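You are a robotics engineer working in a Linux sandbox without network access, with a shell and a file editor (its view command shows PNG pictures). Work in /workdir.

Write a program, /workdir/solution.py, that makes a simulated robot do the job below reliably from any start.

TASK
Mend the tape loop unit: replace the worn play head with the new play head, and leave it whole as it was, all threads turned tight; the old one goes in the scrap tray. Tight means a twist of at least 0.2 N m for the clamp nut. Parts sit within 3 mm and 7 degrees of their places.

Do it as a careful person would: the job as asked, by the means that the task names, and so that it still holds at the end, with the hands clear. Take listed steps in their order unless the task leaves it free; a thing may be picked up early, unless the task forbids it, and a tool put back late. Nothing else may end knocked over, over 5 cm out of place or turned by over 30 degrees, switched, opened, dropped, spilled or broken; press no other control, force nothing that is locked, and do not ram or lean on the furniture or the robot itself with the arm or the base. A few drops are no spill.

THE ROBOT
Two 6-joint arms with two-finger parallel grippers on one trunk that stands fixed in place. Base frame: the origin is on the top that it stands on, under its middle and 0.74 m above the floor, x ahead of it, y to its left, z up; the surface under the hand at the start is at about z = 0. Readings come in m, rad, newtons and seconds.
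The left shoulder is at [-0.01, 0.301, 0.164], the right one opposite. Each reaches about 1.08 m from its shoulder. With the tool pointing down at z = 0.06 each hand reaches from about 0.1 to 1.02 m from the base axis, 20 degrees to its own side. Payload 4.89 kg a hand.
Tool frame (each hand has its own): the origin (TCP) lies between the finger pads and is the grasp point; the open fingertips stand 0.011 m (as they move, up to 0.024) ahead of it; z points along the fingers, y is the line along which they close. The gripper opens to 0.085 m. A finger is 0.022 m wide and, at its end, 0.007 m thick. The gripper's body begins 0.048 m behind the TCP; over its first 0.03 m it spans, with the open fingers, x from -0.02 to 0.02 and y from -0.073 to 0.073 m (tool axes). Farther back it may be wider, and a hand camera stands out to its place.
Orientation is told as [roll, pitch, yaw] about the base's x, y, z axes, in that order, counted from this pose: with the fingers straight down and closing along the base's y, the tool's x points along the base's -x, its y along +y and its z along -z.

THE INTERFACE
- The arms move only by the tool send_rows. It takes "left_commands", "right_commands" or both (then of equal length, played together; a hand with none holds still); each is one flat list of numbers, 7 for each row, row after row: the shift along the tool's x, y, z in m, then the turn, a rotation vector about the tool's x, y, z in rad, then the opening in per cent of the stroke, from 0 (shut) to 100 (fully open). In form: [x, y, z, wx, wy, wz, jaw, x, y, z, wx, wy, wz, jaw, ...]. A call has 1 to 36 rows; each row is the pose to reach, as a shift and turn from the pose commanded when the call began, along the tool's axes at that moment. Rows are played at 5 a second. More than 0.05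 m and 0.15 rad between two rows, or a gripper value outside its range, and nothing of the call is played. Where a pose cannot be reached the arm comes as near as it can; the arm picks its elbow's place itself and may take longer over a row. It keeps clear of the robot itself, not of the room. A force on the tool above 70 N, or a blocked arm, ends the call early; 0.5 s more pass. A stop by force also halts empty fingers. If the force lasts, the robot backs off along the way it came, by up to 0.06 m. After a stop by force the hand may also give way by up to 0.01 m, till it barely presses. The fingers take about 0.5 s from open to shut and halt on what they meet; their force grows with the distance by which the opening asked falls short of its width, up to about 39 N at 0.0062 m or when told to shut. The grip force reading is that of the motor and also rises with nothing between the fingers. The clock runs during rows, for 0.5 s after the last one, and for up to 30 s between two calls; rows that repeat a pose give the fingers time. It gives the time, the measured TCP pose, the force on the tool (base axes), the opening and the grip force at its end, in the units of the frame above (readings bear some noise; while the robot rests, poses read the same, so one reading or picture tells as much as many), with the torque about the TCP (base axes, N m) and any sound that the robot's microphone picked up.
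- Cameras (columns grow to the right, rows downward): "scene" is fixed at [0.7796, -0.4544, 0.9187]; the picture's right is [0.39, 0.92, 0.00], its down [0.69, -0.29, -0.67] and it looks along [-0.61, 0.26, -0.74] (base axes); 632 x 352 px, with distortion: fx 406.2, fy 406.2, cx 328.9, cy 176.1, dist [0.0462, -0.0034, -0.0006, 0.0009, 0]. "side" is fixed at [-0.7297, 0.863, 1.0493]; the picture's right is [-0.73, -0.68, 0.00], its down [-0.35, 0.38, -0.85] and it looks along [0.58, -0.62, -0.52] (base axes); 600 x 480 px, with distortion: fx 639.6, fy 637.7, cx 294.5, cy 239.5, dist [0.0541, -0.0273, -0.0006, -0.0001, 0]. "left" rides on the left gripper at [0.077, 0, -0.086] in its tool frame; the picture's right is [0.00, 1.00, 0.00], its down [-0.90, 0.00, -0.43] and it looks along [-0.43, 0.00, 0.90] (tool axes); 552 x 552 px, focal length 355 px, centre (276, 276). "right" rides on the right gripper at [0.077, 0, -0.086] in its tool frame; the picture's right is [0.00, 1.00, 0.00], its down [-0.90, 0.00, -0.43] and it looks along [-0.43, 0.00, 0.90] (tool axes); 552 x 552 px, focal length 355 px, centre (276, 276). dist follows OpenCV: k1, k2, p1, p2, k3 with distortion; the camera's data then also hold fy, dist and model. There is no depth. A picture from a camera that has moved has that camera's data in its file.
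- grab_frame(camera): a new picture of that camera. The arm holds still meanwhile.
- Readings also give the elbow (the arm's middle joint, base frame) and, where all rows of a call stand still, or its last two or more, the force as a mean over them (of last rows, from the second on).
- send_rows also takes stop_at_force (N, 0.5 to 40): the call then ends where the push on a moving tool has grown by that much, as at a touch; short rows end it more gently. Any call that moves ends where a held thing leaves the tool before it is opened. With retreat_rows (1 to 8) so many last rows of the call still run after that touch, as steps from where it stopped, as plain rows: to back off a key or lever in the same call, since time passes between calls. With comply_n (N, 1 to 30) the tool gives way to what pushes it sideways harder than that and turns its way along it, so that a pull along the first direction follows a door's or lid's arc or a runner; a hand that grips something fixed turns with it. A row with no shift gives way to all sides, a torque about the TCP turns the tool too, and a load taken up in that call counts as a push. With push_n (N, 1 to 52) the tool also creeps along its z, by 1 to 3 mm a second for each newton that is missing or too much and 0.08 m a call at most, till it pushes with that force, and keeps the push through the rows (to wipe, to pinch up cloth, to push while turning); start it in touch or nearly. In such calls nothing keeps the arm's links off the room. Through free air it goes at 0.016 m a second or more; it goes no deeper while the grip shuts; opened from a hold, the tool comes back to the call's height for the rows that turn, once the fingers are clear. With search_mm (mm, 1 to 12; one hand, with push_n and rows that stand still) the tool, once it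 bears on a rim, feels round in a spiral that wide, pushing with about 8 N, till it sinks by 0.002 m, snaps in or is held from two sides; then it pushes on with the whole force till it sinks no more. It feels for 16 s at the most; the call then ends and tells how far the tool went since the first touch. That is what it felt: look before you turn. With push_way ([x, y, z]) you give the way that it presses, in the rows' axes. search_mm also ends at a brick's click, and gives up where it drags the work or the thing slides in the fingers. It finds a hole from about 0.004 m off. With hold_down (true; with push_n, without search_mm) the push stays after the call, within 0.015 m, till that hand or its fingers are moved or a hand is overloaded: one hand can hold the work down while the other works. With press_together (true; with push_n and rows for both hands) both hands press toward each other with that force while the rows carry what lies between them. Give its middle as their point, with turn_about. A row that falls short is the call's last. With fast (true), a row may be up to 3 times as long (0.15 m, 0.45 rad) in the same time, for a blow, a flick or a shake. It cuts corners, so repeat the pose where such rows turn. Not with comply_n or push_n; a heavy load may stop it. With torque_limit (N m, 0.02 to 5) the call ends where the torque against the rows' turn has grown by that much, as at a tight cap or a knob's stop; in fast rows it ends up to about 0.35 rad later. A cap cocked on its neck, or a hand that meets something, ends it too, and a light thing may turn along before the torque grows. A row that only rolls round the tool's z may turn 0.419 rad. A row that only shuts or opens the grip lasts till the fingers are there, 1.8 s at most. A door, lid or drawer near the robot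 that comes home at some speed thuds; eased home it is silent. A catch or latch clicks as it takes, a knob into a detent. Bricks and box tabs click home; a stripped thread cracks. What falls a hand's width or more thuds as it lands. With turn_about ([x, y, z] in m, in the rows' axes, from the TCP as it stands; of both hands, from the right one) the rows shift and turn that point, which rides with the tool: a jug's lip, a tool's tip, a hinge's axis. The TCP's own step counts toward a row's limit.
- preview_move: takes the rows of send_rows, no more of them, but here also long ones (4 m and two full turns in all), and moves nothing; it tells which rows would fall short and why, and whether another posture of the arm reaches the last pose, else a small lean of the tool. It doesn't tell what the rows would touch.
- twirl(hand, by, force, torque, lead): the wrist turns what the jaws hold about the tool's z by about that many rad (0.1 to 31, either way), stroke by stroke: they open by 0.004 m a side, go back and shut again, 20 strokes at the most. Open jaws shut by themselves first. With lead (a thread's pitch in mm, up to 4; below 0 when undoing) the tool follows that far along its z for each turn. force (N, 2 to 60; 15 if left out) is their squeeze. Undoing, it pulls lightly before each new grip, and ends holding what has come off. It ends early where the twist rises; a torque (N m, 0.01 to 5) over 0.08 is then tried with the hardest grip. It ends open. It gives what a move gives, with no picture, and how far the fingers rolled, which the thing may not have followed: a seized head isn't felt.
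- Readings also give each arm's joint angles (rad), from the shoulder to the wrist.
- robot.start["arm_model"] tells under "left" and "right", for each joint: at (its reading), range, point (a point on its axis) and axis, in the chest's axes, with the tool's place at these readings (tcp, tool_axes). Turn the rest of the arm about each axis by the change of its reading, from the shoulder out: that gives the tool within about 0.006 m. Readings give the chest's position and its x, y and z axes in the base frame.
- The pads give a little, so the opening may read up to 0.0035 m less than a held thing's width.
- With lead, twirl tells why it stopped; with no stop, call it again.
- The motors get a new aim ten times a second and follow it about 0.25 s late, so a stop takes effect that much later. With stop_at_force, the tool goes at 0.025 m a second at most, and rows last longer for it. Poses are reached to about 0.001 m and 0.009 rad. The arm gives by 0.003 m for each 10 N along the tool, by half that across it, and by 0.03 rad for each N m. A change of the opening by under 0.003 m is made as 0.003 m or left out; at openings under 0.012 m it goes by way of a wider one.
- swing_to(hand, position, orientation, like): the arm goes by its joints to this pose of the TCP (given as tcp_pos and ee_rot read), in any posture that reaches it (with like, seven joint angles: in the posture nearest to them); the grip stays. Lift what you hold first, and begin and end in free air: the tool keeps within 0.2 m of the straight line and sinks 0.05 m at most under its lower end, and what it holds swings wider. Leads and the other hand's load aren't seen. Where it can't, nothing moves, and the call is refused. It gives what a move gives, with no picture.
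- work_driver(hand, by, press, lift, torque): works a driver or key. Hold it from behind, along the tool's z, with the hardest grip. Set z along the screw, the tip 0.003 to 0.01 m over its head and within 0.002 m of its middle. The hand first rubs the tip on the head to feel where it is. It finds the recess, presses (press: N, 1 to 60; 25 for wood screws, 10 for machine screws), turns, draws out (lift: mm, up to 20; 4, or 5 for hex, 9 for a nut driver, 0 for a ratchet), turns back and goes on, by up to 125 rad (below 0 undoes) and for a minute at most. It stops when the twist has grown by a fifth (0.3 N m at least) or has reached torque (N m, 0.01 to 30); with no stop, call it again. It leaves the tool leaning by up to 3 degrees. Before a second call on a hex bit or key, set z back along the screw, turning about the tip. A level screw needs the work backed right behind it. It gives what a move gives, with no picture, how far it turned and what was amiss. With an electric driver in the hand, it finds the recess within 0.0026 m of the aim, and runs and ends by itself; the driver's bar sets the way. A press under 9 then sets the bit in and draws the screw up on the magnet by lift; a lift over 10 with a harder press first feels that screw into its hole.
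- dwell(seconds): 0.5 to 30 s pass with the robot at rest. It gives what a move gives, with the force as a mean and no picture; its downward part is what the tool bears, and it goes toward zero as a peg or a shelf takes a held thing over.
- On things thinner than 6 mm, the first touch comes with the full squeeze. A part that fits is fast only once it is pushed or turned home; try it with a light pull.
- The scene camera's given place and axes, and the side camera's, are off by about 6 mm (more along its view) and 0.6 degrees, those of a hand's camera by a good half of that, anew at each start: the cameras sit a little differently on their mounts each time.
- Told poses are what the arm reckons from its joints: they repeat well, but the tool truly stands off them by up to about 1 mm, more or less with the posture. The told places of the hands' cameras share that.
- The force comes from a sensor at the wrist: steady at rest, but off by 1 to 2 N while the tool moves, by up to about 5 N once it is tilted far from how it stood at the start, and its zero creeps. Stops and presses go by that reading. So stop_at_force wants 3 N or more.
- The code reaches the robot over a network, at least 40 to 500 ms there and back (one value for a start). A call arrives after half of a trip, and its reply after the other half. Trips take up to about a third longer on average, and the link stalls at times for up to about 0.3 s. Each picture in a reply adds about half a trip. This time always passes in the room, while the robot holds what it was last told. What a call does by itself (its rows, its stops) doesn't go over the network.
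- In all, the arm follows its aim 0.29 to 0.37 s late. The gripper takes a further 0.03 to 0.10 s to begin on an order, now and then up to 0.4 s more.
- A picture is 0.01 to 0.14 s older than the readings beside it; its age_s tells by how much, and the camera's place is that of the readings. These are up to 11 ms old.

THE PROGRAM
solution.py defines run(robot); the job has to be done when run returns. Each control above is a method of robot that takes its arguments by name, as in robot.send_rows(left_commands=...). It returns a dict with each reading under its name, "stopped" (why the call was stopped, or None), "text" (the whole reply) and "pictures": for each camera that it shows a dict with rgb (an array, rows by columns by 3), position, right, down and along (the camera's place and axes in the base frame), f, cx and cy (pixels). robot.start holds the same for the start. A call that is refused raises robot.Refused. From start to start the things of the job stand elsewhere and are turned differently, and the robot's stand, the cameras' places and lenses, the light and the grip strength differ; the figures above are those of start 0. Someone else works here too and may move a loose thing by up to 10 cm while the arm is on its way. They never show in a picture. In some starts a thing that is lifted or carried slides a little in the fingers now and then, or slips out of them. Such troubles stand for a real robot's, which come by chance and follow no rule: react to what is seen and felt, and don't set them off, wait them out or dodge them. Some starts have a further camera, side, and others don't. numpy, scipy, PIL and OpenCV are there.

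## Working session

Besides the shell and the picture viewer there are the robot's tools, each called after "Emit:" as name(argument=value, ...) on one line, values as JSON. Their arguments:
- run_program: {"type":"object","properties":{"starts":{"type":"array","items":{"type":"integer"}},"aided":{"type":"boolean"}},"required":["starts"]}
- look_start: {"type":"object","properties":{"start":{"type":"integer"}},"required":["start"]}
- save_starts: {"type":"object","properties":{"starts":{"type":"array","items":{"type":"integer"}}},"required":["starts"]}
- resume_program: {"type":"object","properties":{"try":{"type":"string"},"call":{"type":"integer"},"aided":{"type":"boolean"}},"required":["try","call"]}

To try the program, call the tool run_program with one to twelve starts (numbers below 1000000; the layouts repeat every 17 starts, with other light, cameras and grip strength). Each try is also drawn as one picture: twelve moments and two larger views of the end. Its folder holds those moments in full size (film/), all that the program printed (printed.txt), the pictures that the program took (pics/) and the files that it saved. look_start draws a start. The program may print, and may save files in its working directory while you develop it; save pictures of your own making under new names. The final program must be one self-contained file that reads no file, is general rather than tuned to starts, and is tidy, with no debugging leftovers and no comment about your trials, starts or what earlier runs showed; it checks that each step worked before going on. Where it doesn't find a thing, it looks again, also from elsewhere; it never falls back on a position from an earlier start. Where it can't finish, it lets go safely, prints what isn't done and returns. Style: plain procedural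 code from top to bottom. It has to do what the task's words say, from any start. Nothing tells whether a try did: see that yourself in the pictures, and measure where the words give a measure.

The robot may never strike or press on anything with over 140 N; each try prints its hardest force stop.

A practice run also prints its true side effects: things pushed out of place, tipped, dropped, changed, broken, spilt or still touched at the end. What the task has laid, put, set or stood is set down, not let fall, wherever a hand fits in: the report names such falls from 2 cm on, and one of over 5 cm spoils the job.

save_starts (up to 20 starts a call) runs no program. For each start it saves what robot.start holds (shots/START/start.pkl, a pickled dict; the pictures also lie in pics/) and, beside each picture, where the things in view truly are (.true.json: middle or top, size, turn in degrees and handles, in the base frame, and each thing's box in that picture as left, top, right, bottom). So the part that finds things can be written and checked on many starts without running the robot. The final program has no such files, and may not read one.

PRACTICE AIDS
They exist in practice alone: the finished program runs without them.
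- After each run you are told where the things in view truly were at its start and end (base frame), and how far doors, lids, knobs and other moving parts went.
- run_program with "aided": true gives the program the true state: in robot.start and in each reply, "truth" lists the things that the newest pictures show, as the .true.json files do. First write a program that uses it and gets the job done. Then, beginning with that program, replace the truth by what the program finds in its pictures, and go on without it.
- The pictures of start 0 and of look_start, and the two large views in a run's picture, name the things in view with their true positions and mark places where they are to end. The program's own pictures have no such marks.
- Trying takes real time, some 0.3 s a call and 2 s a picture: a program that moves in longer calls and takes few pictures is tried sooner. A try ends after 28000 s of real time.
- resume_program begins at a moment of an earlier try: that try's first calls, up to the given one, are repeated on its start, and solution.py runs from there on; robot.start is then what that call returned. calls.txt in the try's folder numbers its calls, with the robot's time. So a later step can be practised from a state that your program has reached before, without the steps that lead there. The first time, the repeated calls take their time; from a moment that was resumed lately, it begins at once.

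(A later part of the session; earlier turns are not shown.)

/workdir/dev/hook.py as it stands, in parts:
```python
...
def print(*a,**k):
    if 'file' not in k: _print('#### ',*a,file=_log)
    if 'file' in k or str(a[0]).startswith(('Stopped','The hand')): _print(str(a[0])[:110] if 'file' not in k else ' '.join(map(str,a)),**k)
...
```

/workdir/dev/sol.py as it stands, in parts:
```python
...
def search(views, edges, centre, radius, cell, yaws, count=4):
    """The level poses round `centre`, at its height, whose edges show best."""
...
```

Emit:
run_program(starts=[2,3,5,7,11,15,16], aided=true)

```text
start 2: the program ran to its end; ended at 544 s after 264 calls; force stops 0; side effects: none; picture: runs/020_start2/film.png
truly, at the start (base frame, m): tape loop unit middle [0.177, 0.099, 0.066], turned -92.0 degrees; new play head middle [0.196, 0.325, 0.027], turned -113.0 degrees; head cover middle [0.165, 0.099, 0.105], turned -92.0 degrees; echo scrap top [0.158, -0.247, 0.004], turned -104.0 degrees; echo leaflet middle [0.44, -0.031, 0.133], turned -77.0 degrees; purple mini plug middle [0.499, 0.557, 0.014], turned -90.0 degrees; red mini plug middle [0.499, 0.589, 0.014], turned -90.0 degrees; green mini plug middle [0.499, 0.621, 0.014], turned -90.0 degrees; orange mini plug middle [0.499, 0.653, 0.014], turned -90.0 degrees; purple mini lead middle [0.345, 0.557, 0.011]; red mini lead middle [0.345, 0.589, 0.011]; green mini lead middle [0.345, 0.621, 0.011]; left lead board middle [0.345, 0.605, 0.004], turned -90.0 degrees; orange mini lead middle [0.345, 0.653, 0.011]
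truly, at the end (base frame, m): tape loop unit middle [0.177, 0.099, 0.066], turned -92.0 degrees; erase head middle [0.167, 0.135, 0.091], turned -92.0 degrees; record head middle [0.165, 0.099, 0.091], turned -92.0 degrees; new play head middle [0.196, 0.325, 0.027], turned -113.0 degrees; head shield middle [0.165, 0.099, 0.103], turned -92.0 degrees; clamp bar middle [0.165, 0.099, 0.113], turned -92.0 degrees; clamp nut middle [0.168, 0.177, 0.124], turned -92.0 degrees; clamp nut middle [0.163, 0.021, 0.124], turned -92.0 degrees; head cover middle [0.641, 0.381, 0.033], turned -90.0 degrees; worn play head middle [0.164, 0.063, 0.091], turned -92.0 degrees; echo scrap top [0.158, -0.247, 0.004], turned -104.0 degrees; purple mini plug middle [0.499, 0.557, 0.014], turned -90.0 degrees; red mini plug middle [0.499, 0.589, 0.014], turned -90.0 degrees; green mini plug middle [0.499, 0.621, 0.014], turned -90.0 degrees; orange mini plug middle [0.499, 0.653, 0.014], turned -90.0 degrees; hardware board middle [0.54, 0.49, -0.192], turned -90.0 degrees

start 3: the program ran to its end; ended at 984 s after 637 calls; force stops 0; side effects: none; picture: runs/020_start3/film.png
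truly, at the start (base frame, m): tape loop unit middle [0.157, 0.052, 0.066], turned -88.0 degrees; new play head middle [0.236, 0.359, 0.009], turned 158.0 degrees; head cover middle [0.145, 0.052, 0.105], turned -88.0 degrees; echo scrap top [0.217, -0.296, 0.004], turned -84.0 degrees; echo leaflet middle [0.466, -0.059, 0.133], turned -84.0 degrees
truly, at the end (base frame, m): tape loop unit middle [0.157, 0.052, 0.066], turned -88.0 degrees; erase head middle [0.144, 0.088, 0.091], turned -88.0 degrees; record head middle [0.145, 0.052, 0.091], turned -88.0 degrees; new play head middle [0.234, 0.362, 0.009], turned 161.0 degrees; head shield middle [0.145, 0.052, 0.103], turned -88.0 degrees; clamp bar middle [0.145, 0.052, 0.113], turned -88.0 degrees; clamp nut middle [0.142, 0.13, 0.124], turned -88.0 degrees; clamp nut middle [0.148, -0.026, 0.124], turned -88.0 degrees; head cover middle [0.302, 0.241, 0.033], turned -48.0 degrees; worn play head middle [0.147, 0.016, 0.091], turned -88.0 degrees; echo scrap top [0.217, -0.296, 0.004], turned -84.0 degrees; purple mini plug middle [0.548, 0.507, 0.014], turned -90.0 degrees; red mini plug middle [0.548, 0.539, 0.014], turned -90.0 degrees; green mini plug middle [0.548, 0.571, 0.014], turned -90.0 degrees; orange mini plug middle [0.548, 0.603, 0.014], turned -90.0 degrees; purple mini lead middle [0.395, 0.507, 0.011]

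start 5: the program ran to its end; ended at 583 s after 258 calls; force stops 0; side effects: none; picture: runs/020_start5/film.png
truly, at the start (base frame, m): tape loop unit middle [0.215, 0.029, 0.066], turned -108.0 degrees; new play head middle [0.279, 0.333, 0.015], turned -112.0 degrees; head cover middle [0.203, 0.033, 0.105], turned -108.0 degrees; echo scrap top [0.247, -0.288, 0.004], turned -69.0 degrees; red kids t-shirt middle [0.452, -0.518, 0.044], its own corners (two of the hem, then the upper outer ends) [[0.446, -0.458, 0.01], [0.46, -0.519, 0.006], [0.349, -0.561, 0.005], [0.534, -0.471, 0.005]], the middle of its top edge [0.422, -0.563, 0.009], 16% lying open; echo leaflet middle [0.495, -0.013, 0.133], turned -98.0 degrees; merch bin middle [0.44, -0.513, 0.043], turned -90.0 degrees
truly, at the end (base frame, m): tape loop unit middle [0.215, 0.029, 0.066], turned -108.0 degrees; new play head middle [0.279, 0.333, 0.015], turned -112.0 degrees; head shield middle [0.203, 0.033, 0.103], turned -108.0 degrees; clamp bar middle [0.203, 0.033, 0.113], turned -108.0 degrees; clamp nut middle [0.227, 0.107, 0.124], turned -108.0 degrees; clamp nut middle [0.179, -0.041, 0.124], turned -108.0 degrees; head cover middle [0.37, 0.345, 0.033], turned -94.0 degrees; echo scrap top [0.247, -0.288, 0.004], turned -69.0 degrees; purple mini lead middle [0.395, 0.507, 0.011]; red mini lead middle [0.395, 0.539, 0.011]; left lead board middle [0.395, 0.555, 0.004], turned -90.0 degrees; green mini lead middle [0.395, 0.571, 0.011]; purple mini plug middle [0.242, 0.507, 0.014], turned 90.0 degrees; purple mini plug middle [0.549, 0.507, 0.014], turned -90.0 degrees; spare head pad middle [0.233, 0.302, 0.006], turned -87.0 degrees; red mini plug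 middle [0.242, 0.539, 0.014], turned 90.0 degrees

start 7: the program ran to its end; ended at 259 s after 154 calls; force stops 0; side effects: none; picture: runs/020_start7/film.png
truly, at the start (base frame, m): tape loop unit middle [0.172, 0.089, 0.066], turned -83.0 degrees; new play head middle [0.273, 0.403, 0.009], turned 65.0 degrees; head cover middle [0.16, 0.088, 0.105], turned -83.0 degrees; echo scrap top [0.233, -0.19, 0.004], turned -75.0 degrees; echo leaflet middle [0.464, 0.057, 0.133], turned -80.0 degrees
truly, at the end (base frame, m): tape loop unit middle [0.172, 0.089, 0.066], turned -83.0 degrees; erase head middle [0.156, 0.124, 0.091], turned -83.0 degrees; record head middle [0.16, 0.088, 0.091], turned -83.0 degrees; new play head middle [0.273, 0.403, 0.009], turned 65.0 degrees; head shield middle [0.16, 0.088, 0.103], turned -83.0 degrees; clamp bar middle [0.16, 0.088, 0.113], turned -83.0 degrees; clamp nut middle [0.151, 0.165, 0.124], turned -83.0 degrees; clamp nut middle [0.17, 0.011, 0.124], turned -83.0 degrees; head cover middle [0.532, 0.392, 0.026], turned -90.0 degrees; worn play head middle [0.165, 0.052, 0.091], turned -83.0 degrees; echo scrap top [0.233, -0.19, 0.004], turned -75.0 degrees; purple mini plug middle [0.549, 0.607, 0.014], turned -90.0 degrees; red mini plug middle [0.549, 0.639, 0.014], turned -90.0 degrees; purple mini lead middle [0.395, 0.607, 0.011]; red mini lead middle [0.395, 0.639, 0.011]; green mini plug middle [0.549, 0.671, 0.014], turned -90.0 degrees

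start 11: the program ran to its end; ended at 501 s after 261 calls; force stops 0; side effects: none; picture: runs/020_start11/film.png
truly, at the start (base frame, m): tape loop unit middle [0.198, 0.034, 0.066], turned -89.0 degrees; new play head middle [0.29, 0.335, 0.011], turned 82.0 degrees; head cover middle [0.186, 0.033, 0.105], turned -89.0 degrees; echo scrap top [0.243, -0.311, 0.004], turned -115.0 degrees; echo leaflet middle [0.493, -0.051, 0.133], turned -107.0 degrees; red kids t-shirt middle [0.452, -0.518, 0.044], its own corners (two of the hem, then the upper outer ends) [[0.446, -0.458, 0.01], [0.46, -0.519, 0.006], [0.349, -0.561, 0.005], [0.534, -0.471, 0.005]], the middle of its top edge [0.422, -0.563, 0.009], 16% lying open; scrap tray middle [0.243, -0.311, 0.011], turned -115.0 degrees; purple mini plug middle [0.549, 0.507, 0.014], turned -90.0 degrees
truly, at the end (base frame, m): tape loop unit middle [0.198, 0.034, 0.066], turned -89.0 degrees; erase head middle [0.185, 0.069, 0.091], turned -89.0 degrees; record head middle [0.186, 0.033, 0.091], turned -89.0 degrees; new play head middle [0.29, 0.335, 0.011], turned 82.0 degrees; head shield middle [0.186, 0.033, 0.103], turned -89.0 degrees; clamp bar middle [0.186, 0.033, 0.113], turned -89.0 degrees; clamp nut middle [0.184, 0.111, 0.124], turned -89.0 degrees; clamp nut middle [0.187, -0.045, 0.124], turned -89.0 degrees; head cover middle [0.454, 0.323, 0.026], turned -89.0 degrees; worn play head middle [0.186, -0.003, 0.091], turned -89.0 degrees; echo scrap top [0.243, -0.311, 0.004], turned -115.0 degrees; purple mini plug middle [0.549, 0.507, 0.014], turned -90.0 degrees; purple mini lead middle [0.395, 0.507, 0.011]; red mini plug middle [0.549, 0.539, 0.014],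 turned -90.0 degrees; red mini lead middle [0.395, 0.539, 0.011]; left lead board middle [0.395, 0.555, 0.004], turned -90.0 degrees

start 15: the program ran to its end; ended at 531 s after 259 calls; force stops 0; side effects: none; picture: runs/020_start15/film.png
truly, at the start (base frame, m): tape loop unit middle [0.225, 0.116, 0.066], turned -79.0 degrees; new play head middle [0.261, 0.415, 0.009], turned 97.0 degrees; head cover middle [0.213, 0.113, 0.105], turned -79.0 degrees; echo scrap top [0.264, -0.169, 0.004], turned -92.0 degrees; echo leaflet middle [0.506, 0.101, 0.133], turned -90.0 degrees; purple mini lead middle [0.395, 0.607, 0.011]; purple mini plug middle [0.549, 0.607, 0.014], turned -90.0 degrees; red mini lead middle [0.395, 0.639, 0.011]; red mini plug middle [0.549, 0.639, 0.014], turned -90.0 degrees; left lead board middle [0.395, 0.655, 0.004], turned -90.0 degrees; green mini lead middle [0.395, 0.671, 0.011]; green mini plug middle [0.549, 0.671, 0.014], turned -90.0 degrees; orange mini lead middle [0.395, 0.703, 0.011]; orange mini plug middle [0.549, 0.703, 0.014], turned -90.0 degrees; purple mini plug middle [0.242, 0.607, 0.014], turned 90.0 degrees; red mini plug middle [0.242, 0.639, 0.014], turned 90.0 degrees
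truly, at the end (base frame, m): tape loop unit middle [0.225, 0.116, 0.066], turned -79.0 degrees; erase head middle [0.206, 0.149, 0.091], turned -79.0 degrees; record head middle [0.213, 0.113, 0.091], turned -79.0 degrees; new play head middle [0.261, 0.415, 0.009], turned 97.0 degrees; head shield middle [0.213, 0.113, 0.103], turned -79.0 degrees; clamp bar middle [0.213, 0.113, 0.113], turned -79.0 degrees; clamp nut middle [0.198, 0.19, 0.124], turned -79.0 degrees; clamp nut middle [0.228, 0.037, 0.124], turned -79.0 degrees; head cover middle [0.48, 0.476, 0.033], turned -90.0 degrees; worn play head middle [0.22, 0.078, 0.091], turned -79.0 degrees; echo scrap top [0.264, -0.169, 0.004], turned -92.0 degrees; purple mini plug middle [0.549, 0.607, 0.014], turned -90.0 degrees; red mini plug middle [0.549, 0.639, 0.014], turned -90.0 degrees; purple mini lead middle [0.395, 0.607, 0.011]; green mini plug middle [0.549, 0.671, 0.014], turned -90.0 degrees; red mini lead middle [0.395, 0.639, 0.011]

start 16: the program ran to its end; ended at 529 s after 263 calls; force stops 0; side effects: none; picture: runs/020_start16/film.png
truly, at the start (base frame, m): tape loop unit middle [0.214, 0.049, 0.066], turned -90.0 degrees; new play head middle [0.283, 0.32, 0.009], turned 80.0 degrees; head cover middle [0.202, 0.048, 0.105], turned -90.0 degrees; echo scrap top [0.225, -0.268, 0.004], turned -110.0 degrees; echo leaflet middle [0.488, 0.035, 0.133], turned -107.0 degrees
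truly, at the end (base frame, m): tape loop unit middle [0.214, 0.049, 0.066], turned -90.0 degrees; new play head middle [0.283, 0.32, 0.009], turned 80.0 degrees; head shield middle [0.202, 0.049, 0.103], turned -90.0 degrees; clamp bar middle [0.202, 0.048, 0.113], turned -90.0 degrees; clamp nut middle [0.201, 0.126, 0.124], turned -90.0 degrees; clamp nut middle [0.202, -0.029, 0.124], turned -90.0 degrees; head cover middle [0.582, 0.41, 0.033], turned 0.0 degrees; echo scrap top [0.225, -0.268, 0.004], turned -110.0 degrees; purple mini plug middle [0.549, 0.507, 0.014], turned -90.0 degrees; red mini plug middle [0.549, 0.539, 0.014], turned -90.0 degrees; green mini plug middle [0.549, 0.571, 0.014], turned -90.0 degrees; orange mini plug middle [0.549, 0.603, 0.014], turned -90.0 degrees; purple mini lead middle [0.395, 0.507, 0.011]; red mini lead middle [0.395, 0.539, 0.011]; left lead board middle [0.395, 0.555, 0.004], turned -90.0 degrees; green mini lead middle [0.395, 0.571, 0.011]
```

```bash
cd /workdir; python3 - <<'E'
import re,glob
for f in sorted(glob.glob('runs/020*/log.txt')):
    out=[];last=0;k='r'
    for l in open(f):
        if l.startswith('LIFT'): k=l.split()[1]; last=0
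        m=re.search(r'IH \[(.*?)\] y(\S+) t(\S+)',l)
        if m:
            v=[float(x) for x in m[1].split(',')]
            if v[2]-last>2.5: out.append('%s:%s+%d%s'%(k,l.split()[2].split('<')[-2][:5],v[2]-last,'(OUT t%s z%s)'%(m[3],re.search(r', ([\d.]+)\]',l)[1]) if 'left the tool' in l else '(x%d)'%v[0] if abs(v[0])>2 else '')); last=v[2]
        if 'MOVED' in l: out.append('M:'+l.split()[2])
        if l.startswith('####') and 'slipped' not in l: out.append(l[6:40].strip())
    print(f[9:17],'n',k,' '.join(out))
E
```

```text
start11/ n 11 0:bring+41(OUT t0 z86.4) 2:bring+61(OUT t0 z107.1) 8:bring+48(OUT t90 z86.6) the fingers met something on their the fingers met something on their the fingers met something on their
start15/ n 11 0:bring+10 3:bring+4 5:bring+3 11:bring+54(OUT t0 z100.8)
start16/ n 11 r:ease_+9 2:bring+4 3:bring+39(OUT t0 z85.3) 4:bring+3 5:rise+40(OUT t0 z85.0) 11:bring+4
start2/l n 11 5:bring+40(OUT t0 z85.9) 6:bring+40(OUT t0 z86.0) 7:bring+5
start3/l n 11 r:bring+39(OUT t0 z85.6) 2:bring+4 3:bring+40(OUT t0 z85.3) 5:bring+60(OUT t0 z105.9) M:play 6:bring+127(OUT t92 z173.0) the fingers did not close on the c the fingers did not close on the c the fingers did not close on the c the fingers did not close on the c the fingers did not close on the c
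start5/l n 11 r:lower+3 1:bring+57(OUT t0 z102.4) 4:bring+5 7:bring+13 8:bring+5 11:bring+58(OUT t0 z103.5)
start7/l n 11 0:bring+3 2:bring+133(OUT t88 z174.2) M:cover the fingers met something on their the fingers met something on their the fingers met something on their the fingers met something on their M:cover the fingers met something on their the fingers met something on their the fingers met something on their the fingers met something on their M:cover the fingers met something on their
```

```bash
cd /workdir; ls; ls dev | head -80; wc -l dev/sol.py; sed -n 1,420p dev/sol.py
```

```text
__pycache__
dev
pics
runs
shots
solution.py
start0
tmp
base.py
chroma.py
e1.py
e10.py
e11.py
e12.py
e2.py
e3.py
e4.py
e5.py
e6.py
e7.py
e8.py
e9.py
ed.py
hook.py
lg.sh
mk.sh
mont.py
p1.py
p2.py
rect.py
res.py
sh1.py
sol.py
sol_015.py
sum.sh
t1.py
t10.py
t11.py
t2.py
t3.py
t4.py
t5.py
t6.py
t7.py
t8.py
t9.py
tu.py
v0.py
zoom.py
1248 dev/sol.py
"""Replace the worn play head of the tape loop unit, with the left hand and its camera.

Poses of things are 4 x 4 matrices, with the origin in the middle of the thing's foot; the
fingers close along a part's y. The unit's origin lies on the table under its middle head,
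with x along the row of heads. A pose of the hand is [x, y, z, yaw, lean].
"""
import cv2
import numpy as np
from scipy.spatial.transform import Rotation

PI = np.pi


class Trouble(Exception):
    """A step cannot be finished."""


class Mishap(Trouble):
    """A step went wrong and is worth another try."""


# ---------------------------------------------------------------- geometry

def frame(place=(0, 0, 0), yaw=0.0, pitch=0.0, roll=0.0):
    pose = np.eye(4)
    pose[:3, :3] = Rotation.from_euler('xyz', [roll, pitch, yaw]).as_matrix()
    pose[:3, 3] = place
    return pose


def to_pose(twist):
    pose = np.eye(4)
    pose[:3, :3] = Rotation.from_rotvec(twist[3:]).as_matrix()
    pose[:3, 3] = twist[:3]
    return pose


def to_twist(pose):
    return np.r_[pose[:3, 3], Rotation.from_matrix(pose[:3, :3]).as_rotvec()]


def between(a, b):
    return np.linalg.solve(a, b)


def apply(pose, points):
    return points @ pose[:3, :3].T + pose[:3, 3]


def yaw_of(pose):
    return np.arctan2(-pose[0, 1], pose[1, 1])


def wrap(angle, period=2 * PI):
    return (angle + period / 2) % period - period / 2


def gap(a, b):
    return np.hypot(*(a[:2, 3] - b[:2, 3]))


def lattice(xs, ys, zs):
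    return np.stack(np.meshgrid(xs, ys, zs, indexing='ij'), -1).reshape(-1, 3).astype(float)


# ---------------------------------------------------------------- what the things look like

# A picture is read as tones: log brightness, log blue/red, log green/red. A kind of edge
# is two weightings of the step in tone from outside to inside; the better one counts.
BRIGHT = [0, 3.3, 0, 2.0, 0, 0]
DULL = [0, 3.3, 0, -2.5, 0, 0]
LIGHTER = [2.0, 0, 0] * 2
DARKER = [-2.5, 0, 0] * 2
GREYER = [0, 5.0, 0] * 2
BLUE = [0, 1.7, 0] * 2
RED = [0, 0, -2.0] * 2
EITHER = [3.0, 2.0, 0, -3.0, 2.0, 0]


def outline(corners, z, kind, spacing):
    """Rows of point, outward normal and kind of edge along a level polygon."""
    corners = np.array(corners, float)
    rows = []
    for a, b in zip(corners, np.roll(corners, -1, 0)):
        length = np.linalg.norm(b - a)
        count = max(1, round(length / spacing))
        dx, dy = (b - a) / length
        rows += [[*(a + (i + 0.5) / count * (b - a)), z, dy, -dx, 0, *kind] for i in range(count)]
    return np.array(rows)


def oblong(half_x, half_y, y=0.0):
    return [(-half_x, y - half_y), (half_x, y - half_y), (half_x, y + half_y), (-half_x, y + half_y)]


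def disc(radius, count):
    return [(radius * np.cos(a), radius * np.sin(a)) for a in np.arange(count) * 2 * PI / count]


def any_contrast(edges):
    return np.column_stack([edges[:, :6], np.tile(EITHER, (len(edges), 1))])


def placed(edges, pose):
    return np.column_stack([apply(pose, edges[:, :3]), edges[:, 3:6] @ pose[:3, :3].T, edges[:, 6:]])


LEAFLET_SLOPE = np.radians(62)
HEAD_TOP = [(0.0108, -0.0088), (0.0108, 0.0088)] + [
    (-0.004 - 0.0068 * np.sin(a), 0.0088 * np.cos(a)) for a in np.linspace(0, PI, 10)]
EDGES = {
    'unit': np.vstack([outline(oblong(0.1423, 0.0672, 0.0272), 0.072, LIGHTER, 0.008),
                       outline(oblong(0.1, 0.021, 0.066), 0.072, DARKER, 0.008)]),
    'leaflet': placed(outline(oblong(0.21, 0.15, 0.15), 0, BRIGHT, 0.03),
                      frame([0, -0.0965, 0], roll=LEAFLET_SLOPE)),
    'tray': outline(oblong(0.0535, 0.0535), 0.022, RED, 0.008),
    'pad': np.vstack([outline(oblong(0.035, 0.035), 0.012, GREYER, 0.006),
                      outline(oblong(0.031, 0.031), 0.012, DARKER, 0.006)]),
    'cover': outline(oblong(0.085, 0.006), 0.0654, DULL, 0.005),
    'nut': np.vstack([outline(disc(0.0123, 20), 0.013, BRIGHT, 1),
                      outline(disc(0.0032, 10), 0.013, DARKER, 1)]),
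    'bar': outline(oblong(0.089, 0.009), 0.009, BLUE, 0.005),
    'shield': outline(oblong(0.0479, 0.0142), 0.011, DULL, 0.004),
    'head': outline(HEAD_TOP, 0.03, BRIGHT, 0.0022),
    'head on its side': outline(oblong(0.015, 0.008), 0.018, BRIGHT, 0.003),
    'head on its face': outline(oblong(0.015, 0.0088), 0.022, BRIGHT, 0.003),
}
TIPPED = frame([-0.015, 0, 0.01], pitch=PI / 2)
LYING = ('head on its side', 'head on its face')
PERIODS = {'unit': 2 * PI, 'leaflet': 2 * PI, 'head': 2 * PI, 'tray': PI / 2, 'pad': PI / 2}

# Blocks that the hand must keep off: half length, half width, height, middle along x and y.
BLOCKS = {
    'unit': [(0.15, 0.09, 0.074, 0, 0.012), (0.135, 0.045, 0.092, 0, 0.03),
             (0.055, 0.01, 0.088, 0.075, -0.052), (0.1, 0.026, 0.137, 0, 0)],
    'leaflet': [(0.21, 0.0965, 0.265, 0, 0)],
    'tray': [(0.055, 0.055, 0.022, 0, 0)],
    'pad': [(0.035, 0.035, 0.012, 0, 0)],
    'cover': [(0.0985, 0.026, 0.065, 0, 0)],
    'nut': [(0.0125, 0.0125, 0.013, 0, 0)],
    'bar': [(0.089, 0.009, 0.009, 0, 0)],
    'shield': [(0.0485, 0.0145, 0.011, 0, 0)],
    'head': [(0.011, 0.009, 0.03, 0, 0)],
    'head on its side': [(0.015, 0.011, 0.018, 0, 0)],
    'head on its face': [(0.015, 0.009, 0.022, 0, 0)],
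}

# Level surfaces other than the table that a part may rest on: half length, half width, height.
FLOORS = {'pad': (0.035, 0.035, 0.012), 'tray': (0.052, 0.052, 0.004), 'unit': (0.15, 0.1, 0.072)}

# The height of the grasp point over a part's foot.
GRIP = {'cover': 0.045, 'nut': 0.026, 'bar': 0.0255, 'shield': 0.0255, 'head': 0.041}

SEATS = {
    'cover': frame([0, 0, 0.072]),
    'left nut': frame([-0.078, 0, 0.117]),
    'right nut': frame([0.078, 0, 0.117]),
    'bar': frame([0, 0, 0.108]),
    'shield': frame([0, 0, 0.097]),
    'worn head': frame([0.036, 0, 0.076], PI / 2),
    'new head': frame([0.036, 0, 0.076], PI / 2),
}

# How far a fit may shift and turn a pose that is only being checked.
FIXED = np.array([0.0005, 0.0005, 0.0003, 0.001, 0.001, 0.003])

state = {}


# ---------------------------------------------------------------- seeing

def make_view(picture, opening, load=None):
    """A picture with its camera, and the part of it that fingers and load leave free."""
    rgb = picture['rgb'].astype(np.float32)
    soft = cv2.GaussianBlur(rgb, (0, 0), 0.8) + 4
    log = np.log(soft)
    tone = np.dstack([np.log(soft.mean(2)), log[..., 2] - log[..., 0], log[..., 1] - log[..., 0]])
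    axes = np.column_stack([picture['right'], picture['down'], picture['along']])
    told = frame(picture['position'])
    told[:3, :3] = Rotation.from_matrix(axes).as_matrix()
    centre = np.array([picture['cx'], picture['cy']]) - 0.5
    down, across = (np.indices(rgb.shape[:2]) - centre[::-1, None, None]) / picture['f']
    free = (down < 0.06) | ((np.abs(across) < opening / 0.28 - 0.03) & (down < 0.55))
    free = np.pad(free[5:-5, 5:-5], 5).astype(np.uint8)
    view = dict(rgb=rgb, tone=tone, told=told, f=picture['f'], centre=centre, free=free)
    if load is not None:
        corners = cv2.convexHull(project(view, load).clip(-5000, 5000).astype(np.int32))
        cv2.fillConvexPoly(free, corners, 0)
        cv2.polylines(free, [corners], True, 0, 16)
    return view


def project(view, points, mount=None):
    camera = view['told'] @ (state['mount'] if mount is None else mount)
    local = (points - camera[:3, 3]) @ camera[:3, :3]
    return view['centre'] + view['f'] * local[..., :2] / np.maximum(local[..., 2:], 1e-3)


def visible(view, pixels):
    cells = np.clip(pixels + 0.5, 0, np.array(view['free'].shape[::-1]) - 1).astype(int)
    return view['free'][cells[..., 1], cells[..., 0]] > 0


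def sample(image, pixels):
    flat = pixels.reshape(-1, 2).astype(np.float32)
    padded = np.vstack([flat, np.zeros((-len(flat) % 1024, 2), np.float32)]).reshape(-1, 1024, 2)
    values = cv2.remap(image, padded, None, cv2.INTER_LINEAR, borderMode=cv2.BORDER_REPLICATE)
    return values.reshape(-1, 3)[:len(flat)].reshape(*pixels.shape[:-1], 3)


def trace(view, edges, pose, reach):
    """Look for each edge point along its normal, up to `reach` pixels either way."""
    edges = placed(edges, pose)
    pixels = project(view, edges[:, :3])
    normals = project(view, edges[:, :3] + 1e-3 * edges[:, 3:6]) - pixels
    normals /= np.linalg.norm(normals, axis=1, keepdims=True) + 1e-9
    steps = np.arange(-reach - 3.5, reach + 3.6, 0.5)
    line = pixels[:, None] + steps[:, None] * normals[:, None]
    band = line + np.array([-1, 0, 1])[:, None, None, None] * (normals[:, ::-1] * [-1, 1])[:, None]
    tone, rgb = sample(view['tone'], band).mean(0), sample(view['rgb'], band).mean(0)
    kinds = edges[:, 6:].reshape(-1, 2, 3)
    contrast = np.einsum('psc,pkc->psk', tone[:, 4:-10] - tone[:, 10:-4], kinds).max(2)
    best = np.argmax(np.tanh(contrast) * (1 - 0.3 * (steps[7:-7] / reach) ** 2), 1)
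    rows = np.arange(len(edges))
    window = best[:, None] + np.arange(1, 14)
    slope = np.einsum('pwc,pc->pw', rgb[rows[:, None], window - 1] - rgb[rows[:, None], window + 1],
                      rgb[rows, best + 4] - rgb[rows, best + 10]).clip(0)
    slope = np.maximum(slope - 0.3 * slope.max(1, keepdims=True), 1e-9)
    offsets = np.sum(slope * steps[window], 1) / slope.sum(1)
    seen = visible(view, pixels)
    return dict(pixels=pixels + offsets[:, None] * normals, normals=normals, offsets=offsets,
                seen=seen, weights=np.clip(2 * contrast[rows, best] - 0.5, 0, 1) * seen)


def fit(views, edges, start, slack, reaches=(5, 3, 2, 2), mount_slack=0.0):
    """Fit a pose (and with mount_slack the camera's mount); give it with the share of edges met."""
    mount = state['mount']

    def poses(x):
        return start @ to_pose(x[:6] * slack), mount @ to_pose(x[6:] * mount_slack)

    def misses(x, traces):
        moved, tried = poses(x)
        points = apply(moved, edges[:, :3])
        return np.concatenate([np.sum((project(view, points, tried) - t['pixels']) * t['normals'], 1)
                               for view, t in zip(views, traces)])

    x, pose = np.zeros(12), start
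    for reach in reaches:
        traces = [trace(view, edges, pose, reach) for view in views]
        miss = misses(x, traces)
        slopes = np.column_stack([(misses(x + 0.01 * e, traces) - miss) / 0.01 for e in np.eye(12)])
        miss -= slopes @ x
        strength = np.concatenate([t['weights'] for t in traces])
        for _ in range(8):
            weights = strength / (1 + ((miss + slopes @ x) / (reach / 2)) ** 2) ** 2
            x = -np.linalg.solve(slopes.T @ (slopes * weights[:, None]) + np.eye(12),
                                 slopes.T @ (weights * miss))
        pose, state['mount'] = poses(x)
    traces = [trace(view, edges, pose, 2) for view in views]
    met = sum(np.sum(t['weights'] * (np.abs(t['offsets']) < 1.2)) for t in traces)
    return pose, met / max(sum(t['seen'].sum() for t in traces), min(50, 0.6 * len(edges)))


def search(views, edges, centre, radius, cell, yaws, count=4):
    """The level poses round `centre`, at its height, whose edges show best."""
    near = int(radius / cell)
    rim = int(np.hypot(edges[:, 0], edges[:, 1]).max() / cell) + 2
    axis = np.arange(-near - rim, near + rim + 1) * cell
    slopes, maps = {}, {}

    def edge_map(z, sector, kind):
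        if z not in slopes:
            points = centre + lattice(axis, axis, [z]).reshape(len(axis), len(axis), 3)
            slopes[z] = []
            for view in views:
                pixels = project(view, points)
                tone = sample(view['tone'], pixels)
                slopes[z].append((cv2.Sobel(tone, -1, 0, 1) / 4, cv2.Sobel(tone, -1, 1, 0) / 4,
                                  visible(view, pixels).astype(np.float32)))
        if (z, sector, kind) not in maps:
            cos, sin = float(np.cos(sector * PI / 8)), float(np.sin(sector * PI / 8))
            total, shown = 0.03, 0.1
            for dx, dy, seen in slopes[z]:
                a, b = cv2.split(cv2.transform(-cos * dx - sin * dy, np.reshape(kind, (2, 3))))
                total = total + seen * cv2.dilate(np.clip(np.maximum(a, b), 0, 1), np.ones((2, 2)))
                shown = shown + seen
            maps[z, sector, kind] = total / shown
        return maps[z, sector, kind]

    size = 2 * near + 1
    best, best_yaw = np.zeros((size, size), np.float32), np.zeros((size, size))
    for yaw in yaws:
        score = np.zeros_like(best)
        for x, y, z, nx, ny, _, *kind in placed(edges, frame(yaw=yaw)):
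            i, j = rim + round(x / cell + 0.5), rim + round(y / cell + 0.5)
            sector = round(np.arctan2(ny, nx) * 8 / PI) % 16
            score += edge_map(round(z, 3), sector, tuple(kind))[i:i + size, j:j + size]
        best_yaw[score > best] = yaw
        best = np.maximum(best, score)
    peaks = np.argwhere(best == cv2.dilate(best, np.ones((9, 9))))
    peaks = peaks[np.argsort(-best[tuple(peaks.T)])[:count]]
    return [frame(centre + [(i - near) * cell, (j - near) * cell, 0], best_yaw[i, j]) for i, j in peaks]


def tinted(views, edges, pose, name):
    """The share of the points just inside a part's outline that have its colour."""
    rim = edges[(edges[:, 6:] == edges[0, 6:]).all(1)]
    points = apply(pose, rim[:, :3] - 0.003 * rim[:, 3:6])
    tones = [np.zeros((1, 3))]
    for view in views:
        pixels = project(view, points)
        tones.append(sample(view['tone'], pixels)[visible(view, pixels)] - state['wood'])
    light, blue, _ = np.vstack(tones).T
    if name == 'bar':
        return np.mean(blue > 0.7)
    if name == 'worn head':
        return np.mean(light > -2.5)
    return np.mean((blue > 0.15) & (blue < 1.1) & (light > (-1.0 if name == 'new head' else -2.2)))


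# ---------------------------------------------------------------- where the things are

def shape_of(name):
    return state['shapes'].get(name, name.split()[-1])


def size_of(name):
    """Half length, half width and height."""
    return BLOCKS[shape_of(name)][0][:3]


def where(name):
    if name in state['seated']:
        return state['things']['unit'] @ state['seated'][name]
    return state['things'][name]


def roof(points, margin, without=()):
    """The height of what is known to stand at these points, widened by a margin."""
    top = np.zeros(points.shape[:-1])
    for name, pose in state['things'].items():
        if name in without:
            continue
        x, y = np.moveaxis((points[..., :2] - pose[:2, 3]) @ pose[:2, :2], -1, 0)
        for half_x, half_y, height, middle_x, middle_y in BLOCKS[shape_of(name)]:
            inside = (np.abs(x - middle_x) < half_x + margin) & (np.abs(y - middle_y) < half_y + margin)
            if name == 'leaflet':
                height = np.minimum(height, (y + half_y + margin) * np.tan(LEAFLET_SLOPE))
            top = np.maximum(top, inside * (pose[2, 3] + height))
    return top


def on_wood(points):
    """Which of these points lie over bare table."""
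    cells = ((points[..., :2] - [TABLE[0][0], TABLE[1][0]]) / 0.005).round().astype(int)
    cells = np.clip(cells, 0, np.array(state['bare'].shape) - 1)
    return state['bare'][cells[..., 0], cells[..., 1]]


def rests(pose):
    """Whether there is a surface under a pose, at its height."""
    heights = [0.0]
    for name, (half_x, half_y, height) in FLOORS.items():
        if name in state['things']:
            x, y = np.abs(between(state['things'][name], pose)[:2, 3])
            beyond = max(x - half_x, y - half_y)
            if beyond < 0.004:
                heights = [height] + (heights if beyond > -0.004 else [])
    return any(abs(pose[2, 3] - height) < 0.002 for height in heights)


def find(name, views, centre, radius, known=None):
    """The best match for a thing round `centre`, as quality, shape and pose.

    With `known`, only the shape, the height and the turn that it is believed to have are tried.
    """
    astray = known is None and name in SEATS
    shapes = ['head', *LYING] if astray and 'head' in name else [shape_of(name)]
    levels = [0.0 if known is None else known[2, 3]] + [floor[2] for floor in FLOORS.values() if astray]
    twins = [pose for other, pose in state['things'].items()
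             if other != name and other.split()[-1] == name.split()[-1]]
    found = [(0.0, shapes[0], frame())]
    for shape in shapes:
        edges = EDGES[shape]
        if name == 'worn head':
            edges = np.column_stack([edges[:, :6], np.tile(DULL, (len(edges), 1))])
        size = np.hypot(edges[:, 0], edges[:, 1]).max()
        cell = float(np.clip(size / 45, 0.001, 0.006))
        period = PERIODS.get(shape, PI)
        if shape == 'nut':
            yaws = [0.0]
        elif known is not None:
            yaws = yaw_of(known) + np.arange(-0.3, 0.3, 1.8 * cell / size)
        elif shape in ('unit', 'leaflet'):
            yaws = np.arange(-0.8, 0.8, 1.8 * cell / size) - PI / 2
        else:
            yaws = np.arange(0, period, 1.8 * cell / size)
        starts = [start for level in levels
                  for start in search(views, edges, np.r_[centre[:2], level], radius, cell, yaws)
                  if (not astray or rests(start)) and all(gap(start, twin) > 0.015 for twin in twins)]
        slack = np.array([0.004, 0.004, 0.0003, 0.001, 0.001, 0.001 if shape == 'nut' else 0.08])
        for start in starts + [known] * (known is not None):
            pose, quality = fit(views, edges, start, slack, (3, 2, 2) if size < 0.03 else (10, 5, 3, 2, 2))
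            quality = quality * (tinted(views, edges, pose, name) if astray else 1) + 0.03 * (start is known)
            yaw = yaw_of(pose)
            if name in state['things']:
                before = yaw_of(state['things'][name])
                yaw = before if shape == 'nut' else before + wrap(yaw - before, period)
            found.append((quality, shape, frame([*pose[:2, 3], start[2, 3]], yaw)))
    return max(found, key=lambda match: match[0])


def note(name, views, centre, radius, known=None, least=0.5):
    """Look for a thing in these views and, if it is there, remember its place."""
    if not views:
        return False
    quality, shape, pose = find(name, views, centre, radius, known)
    if quality < least:
        return False
```

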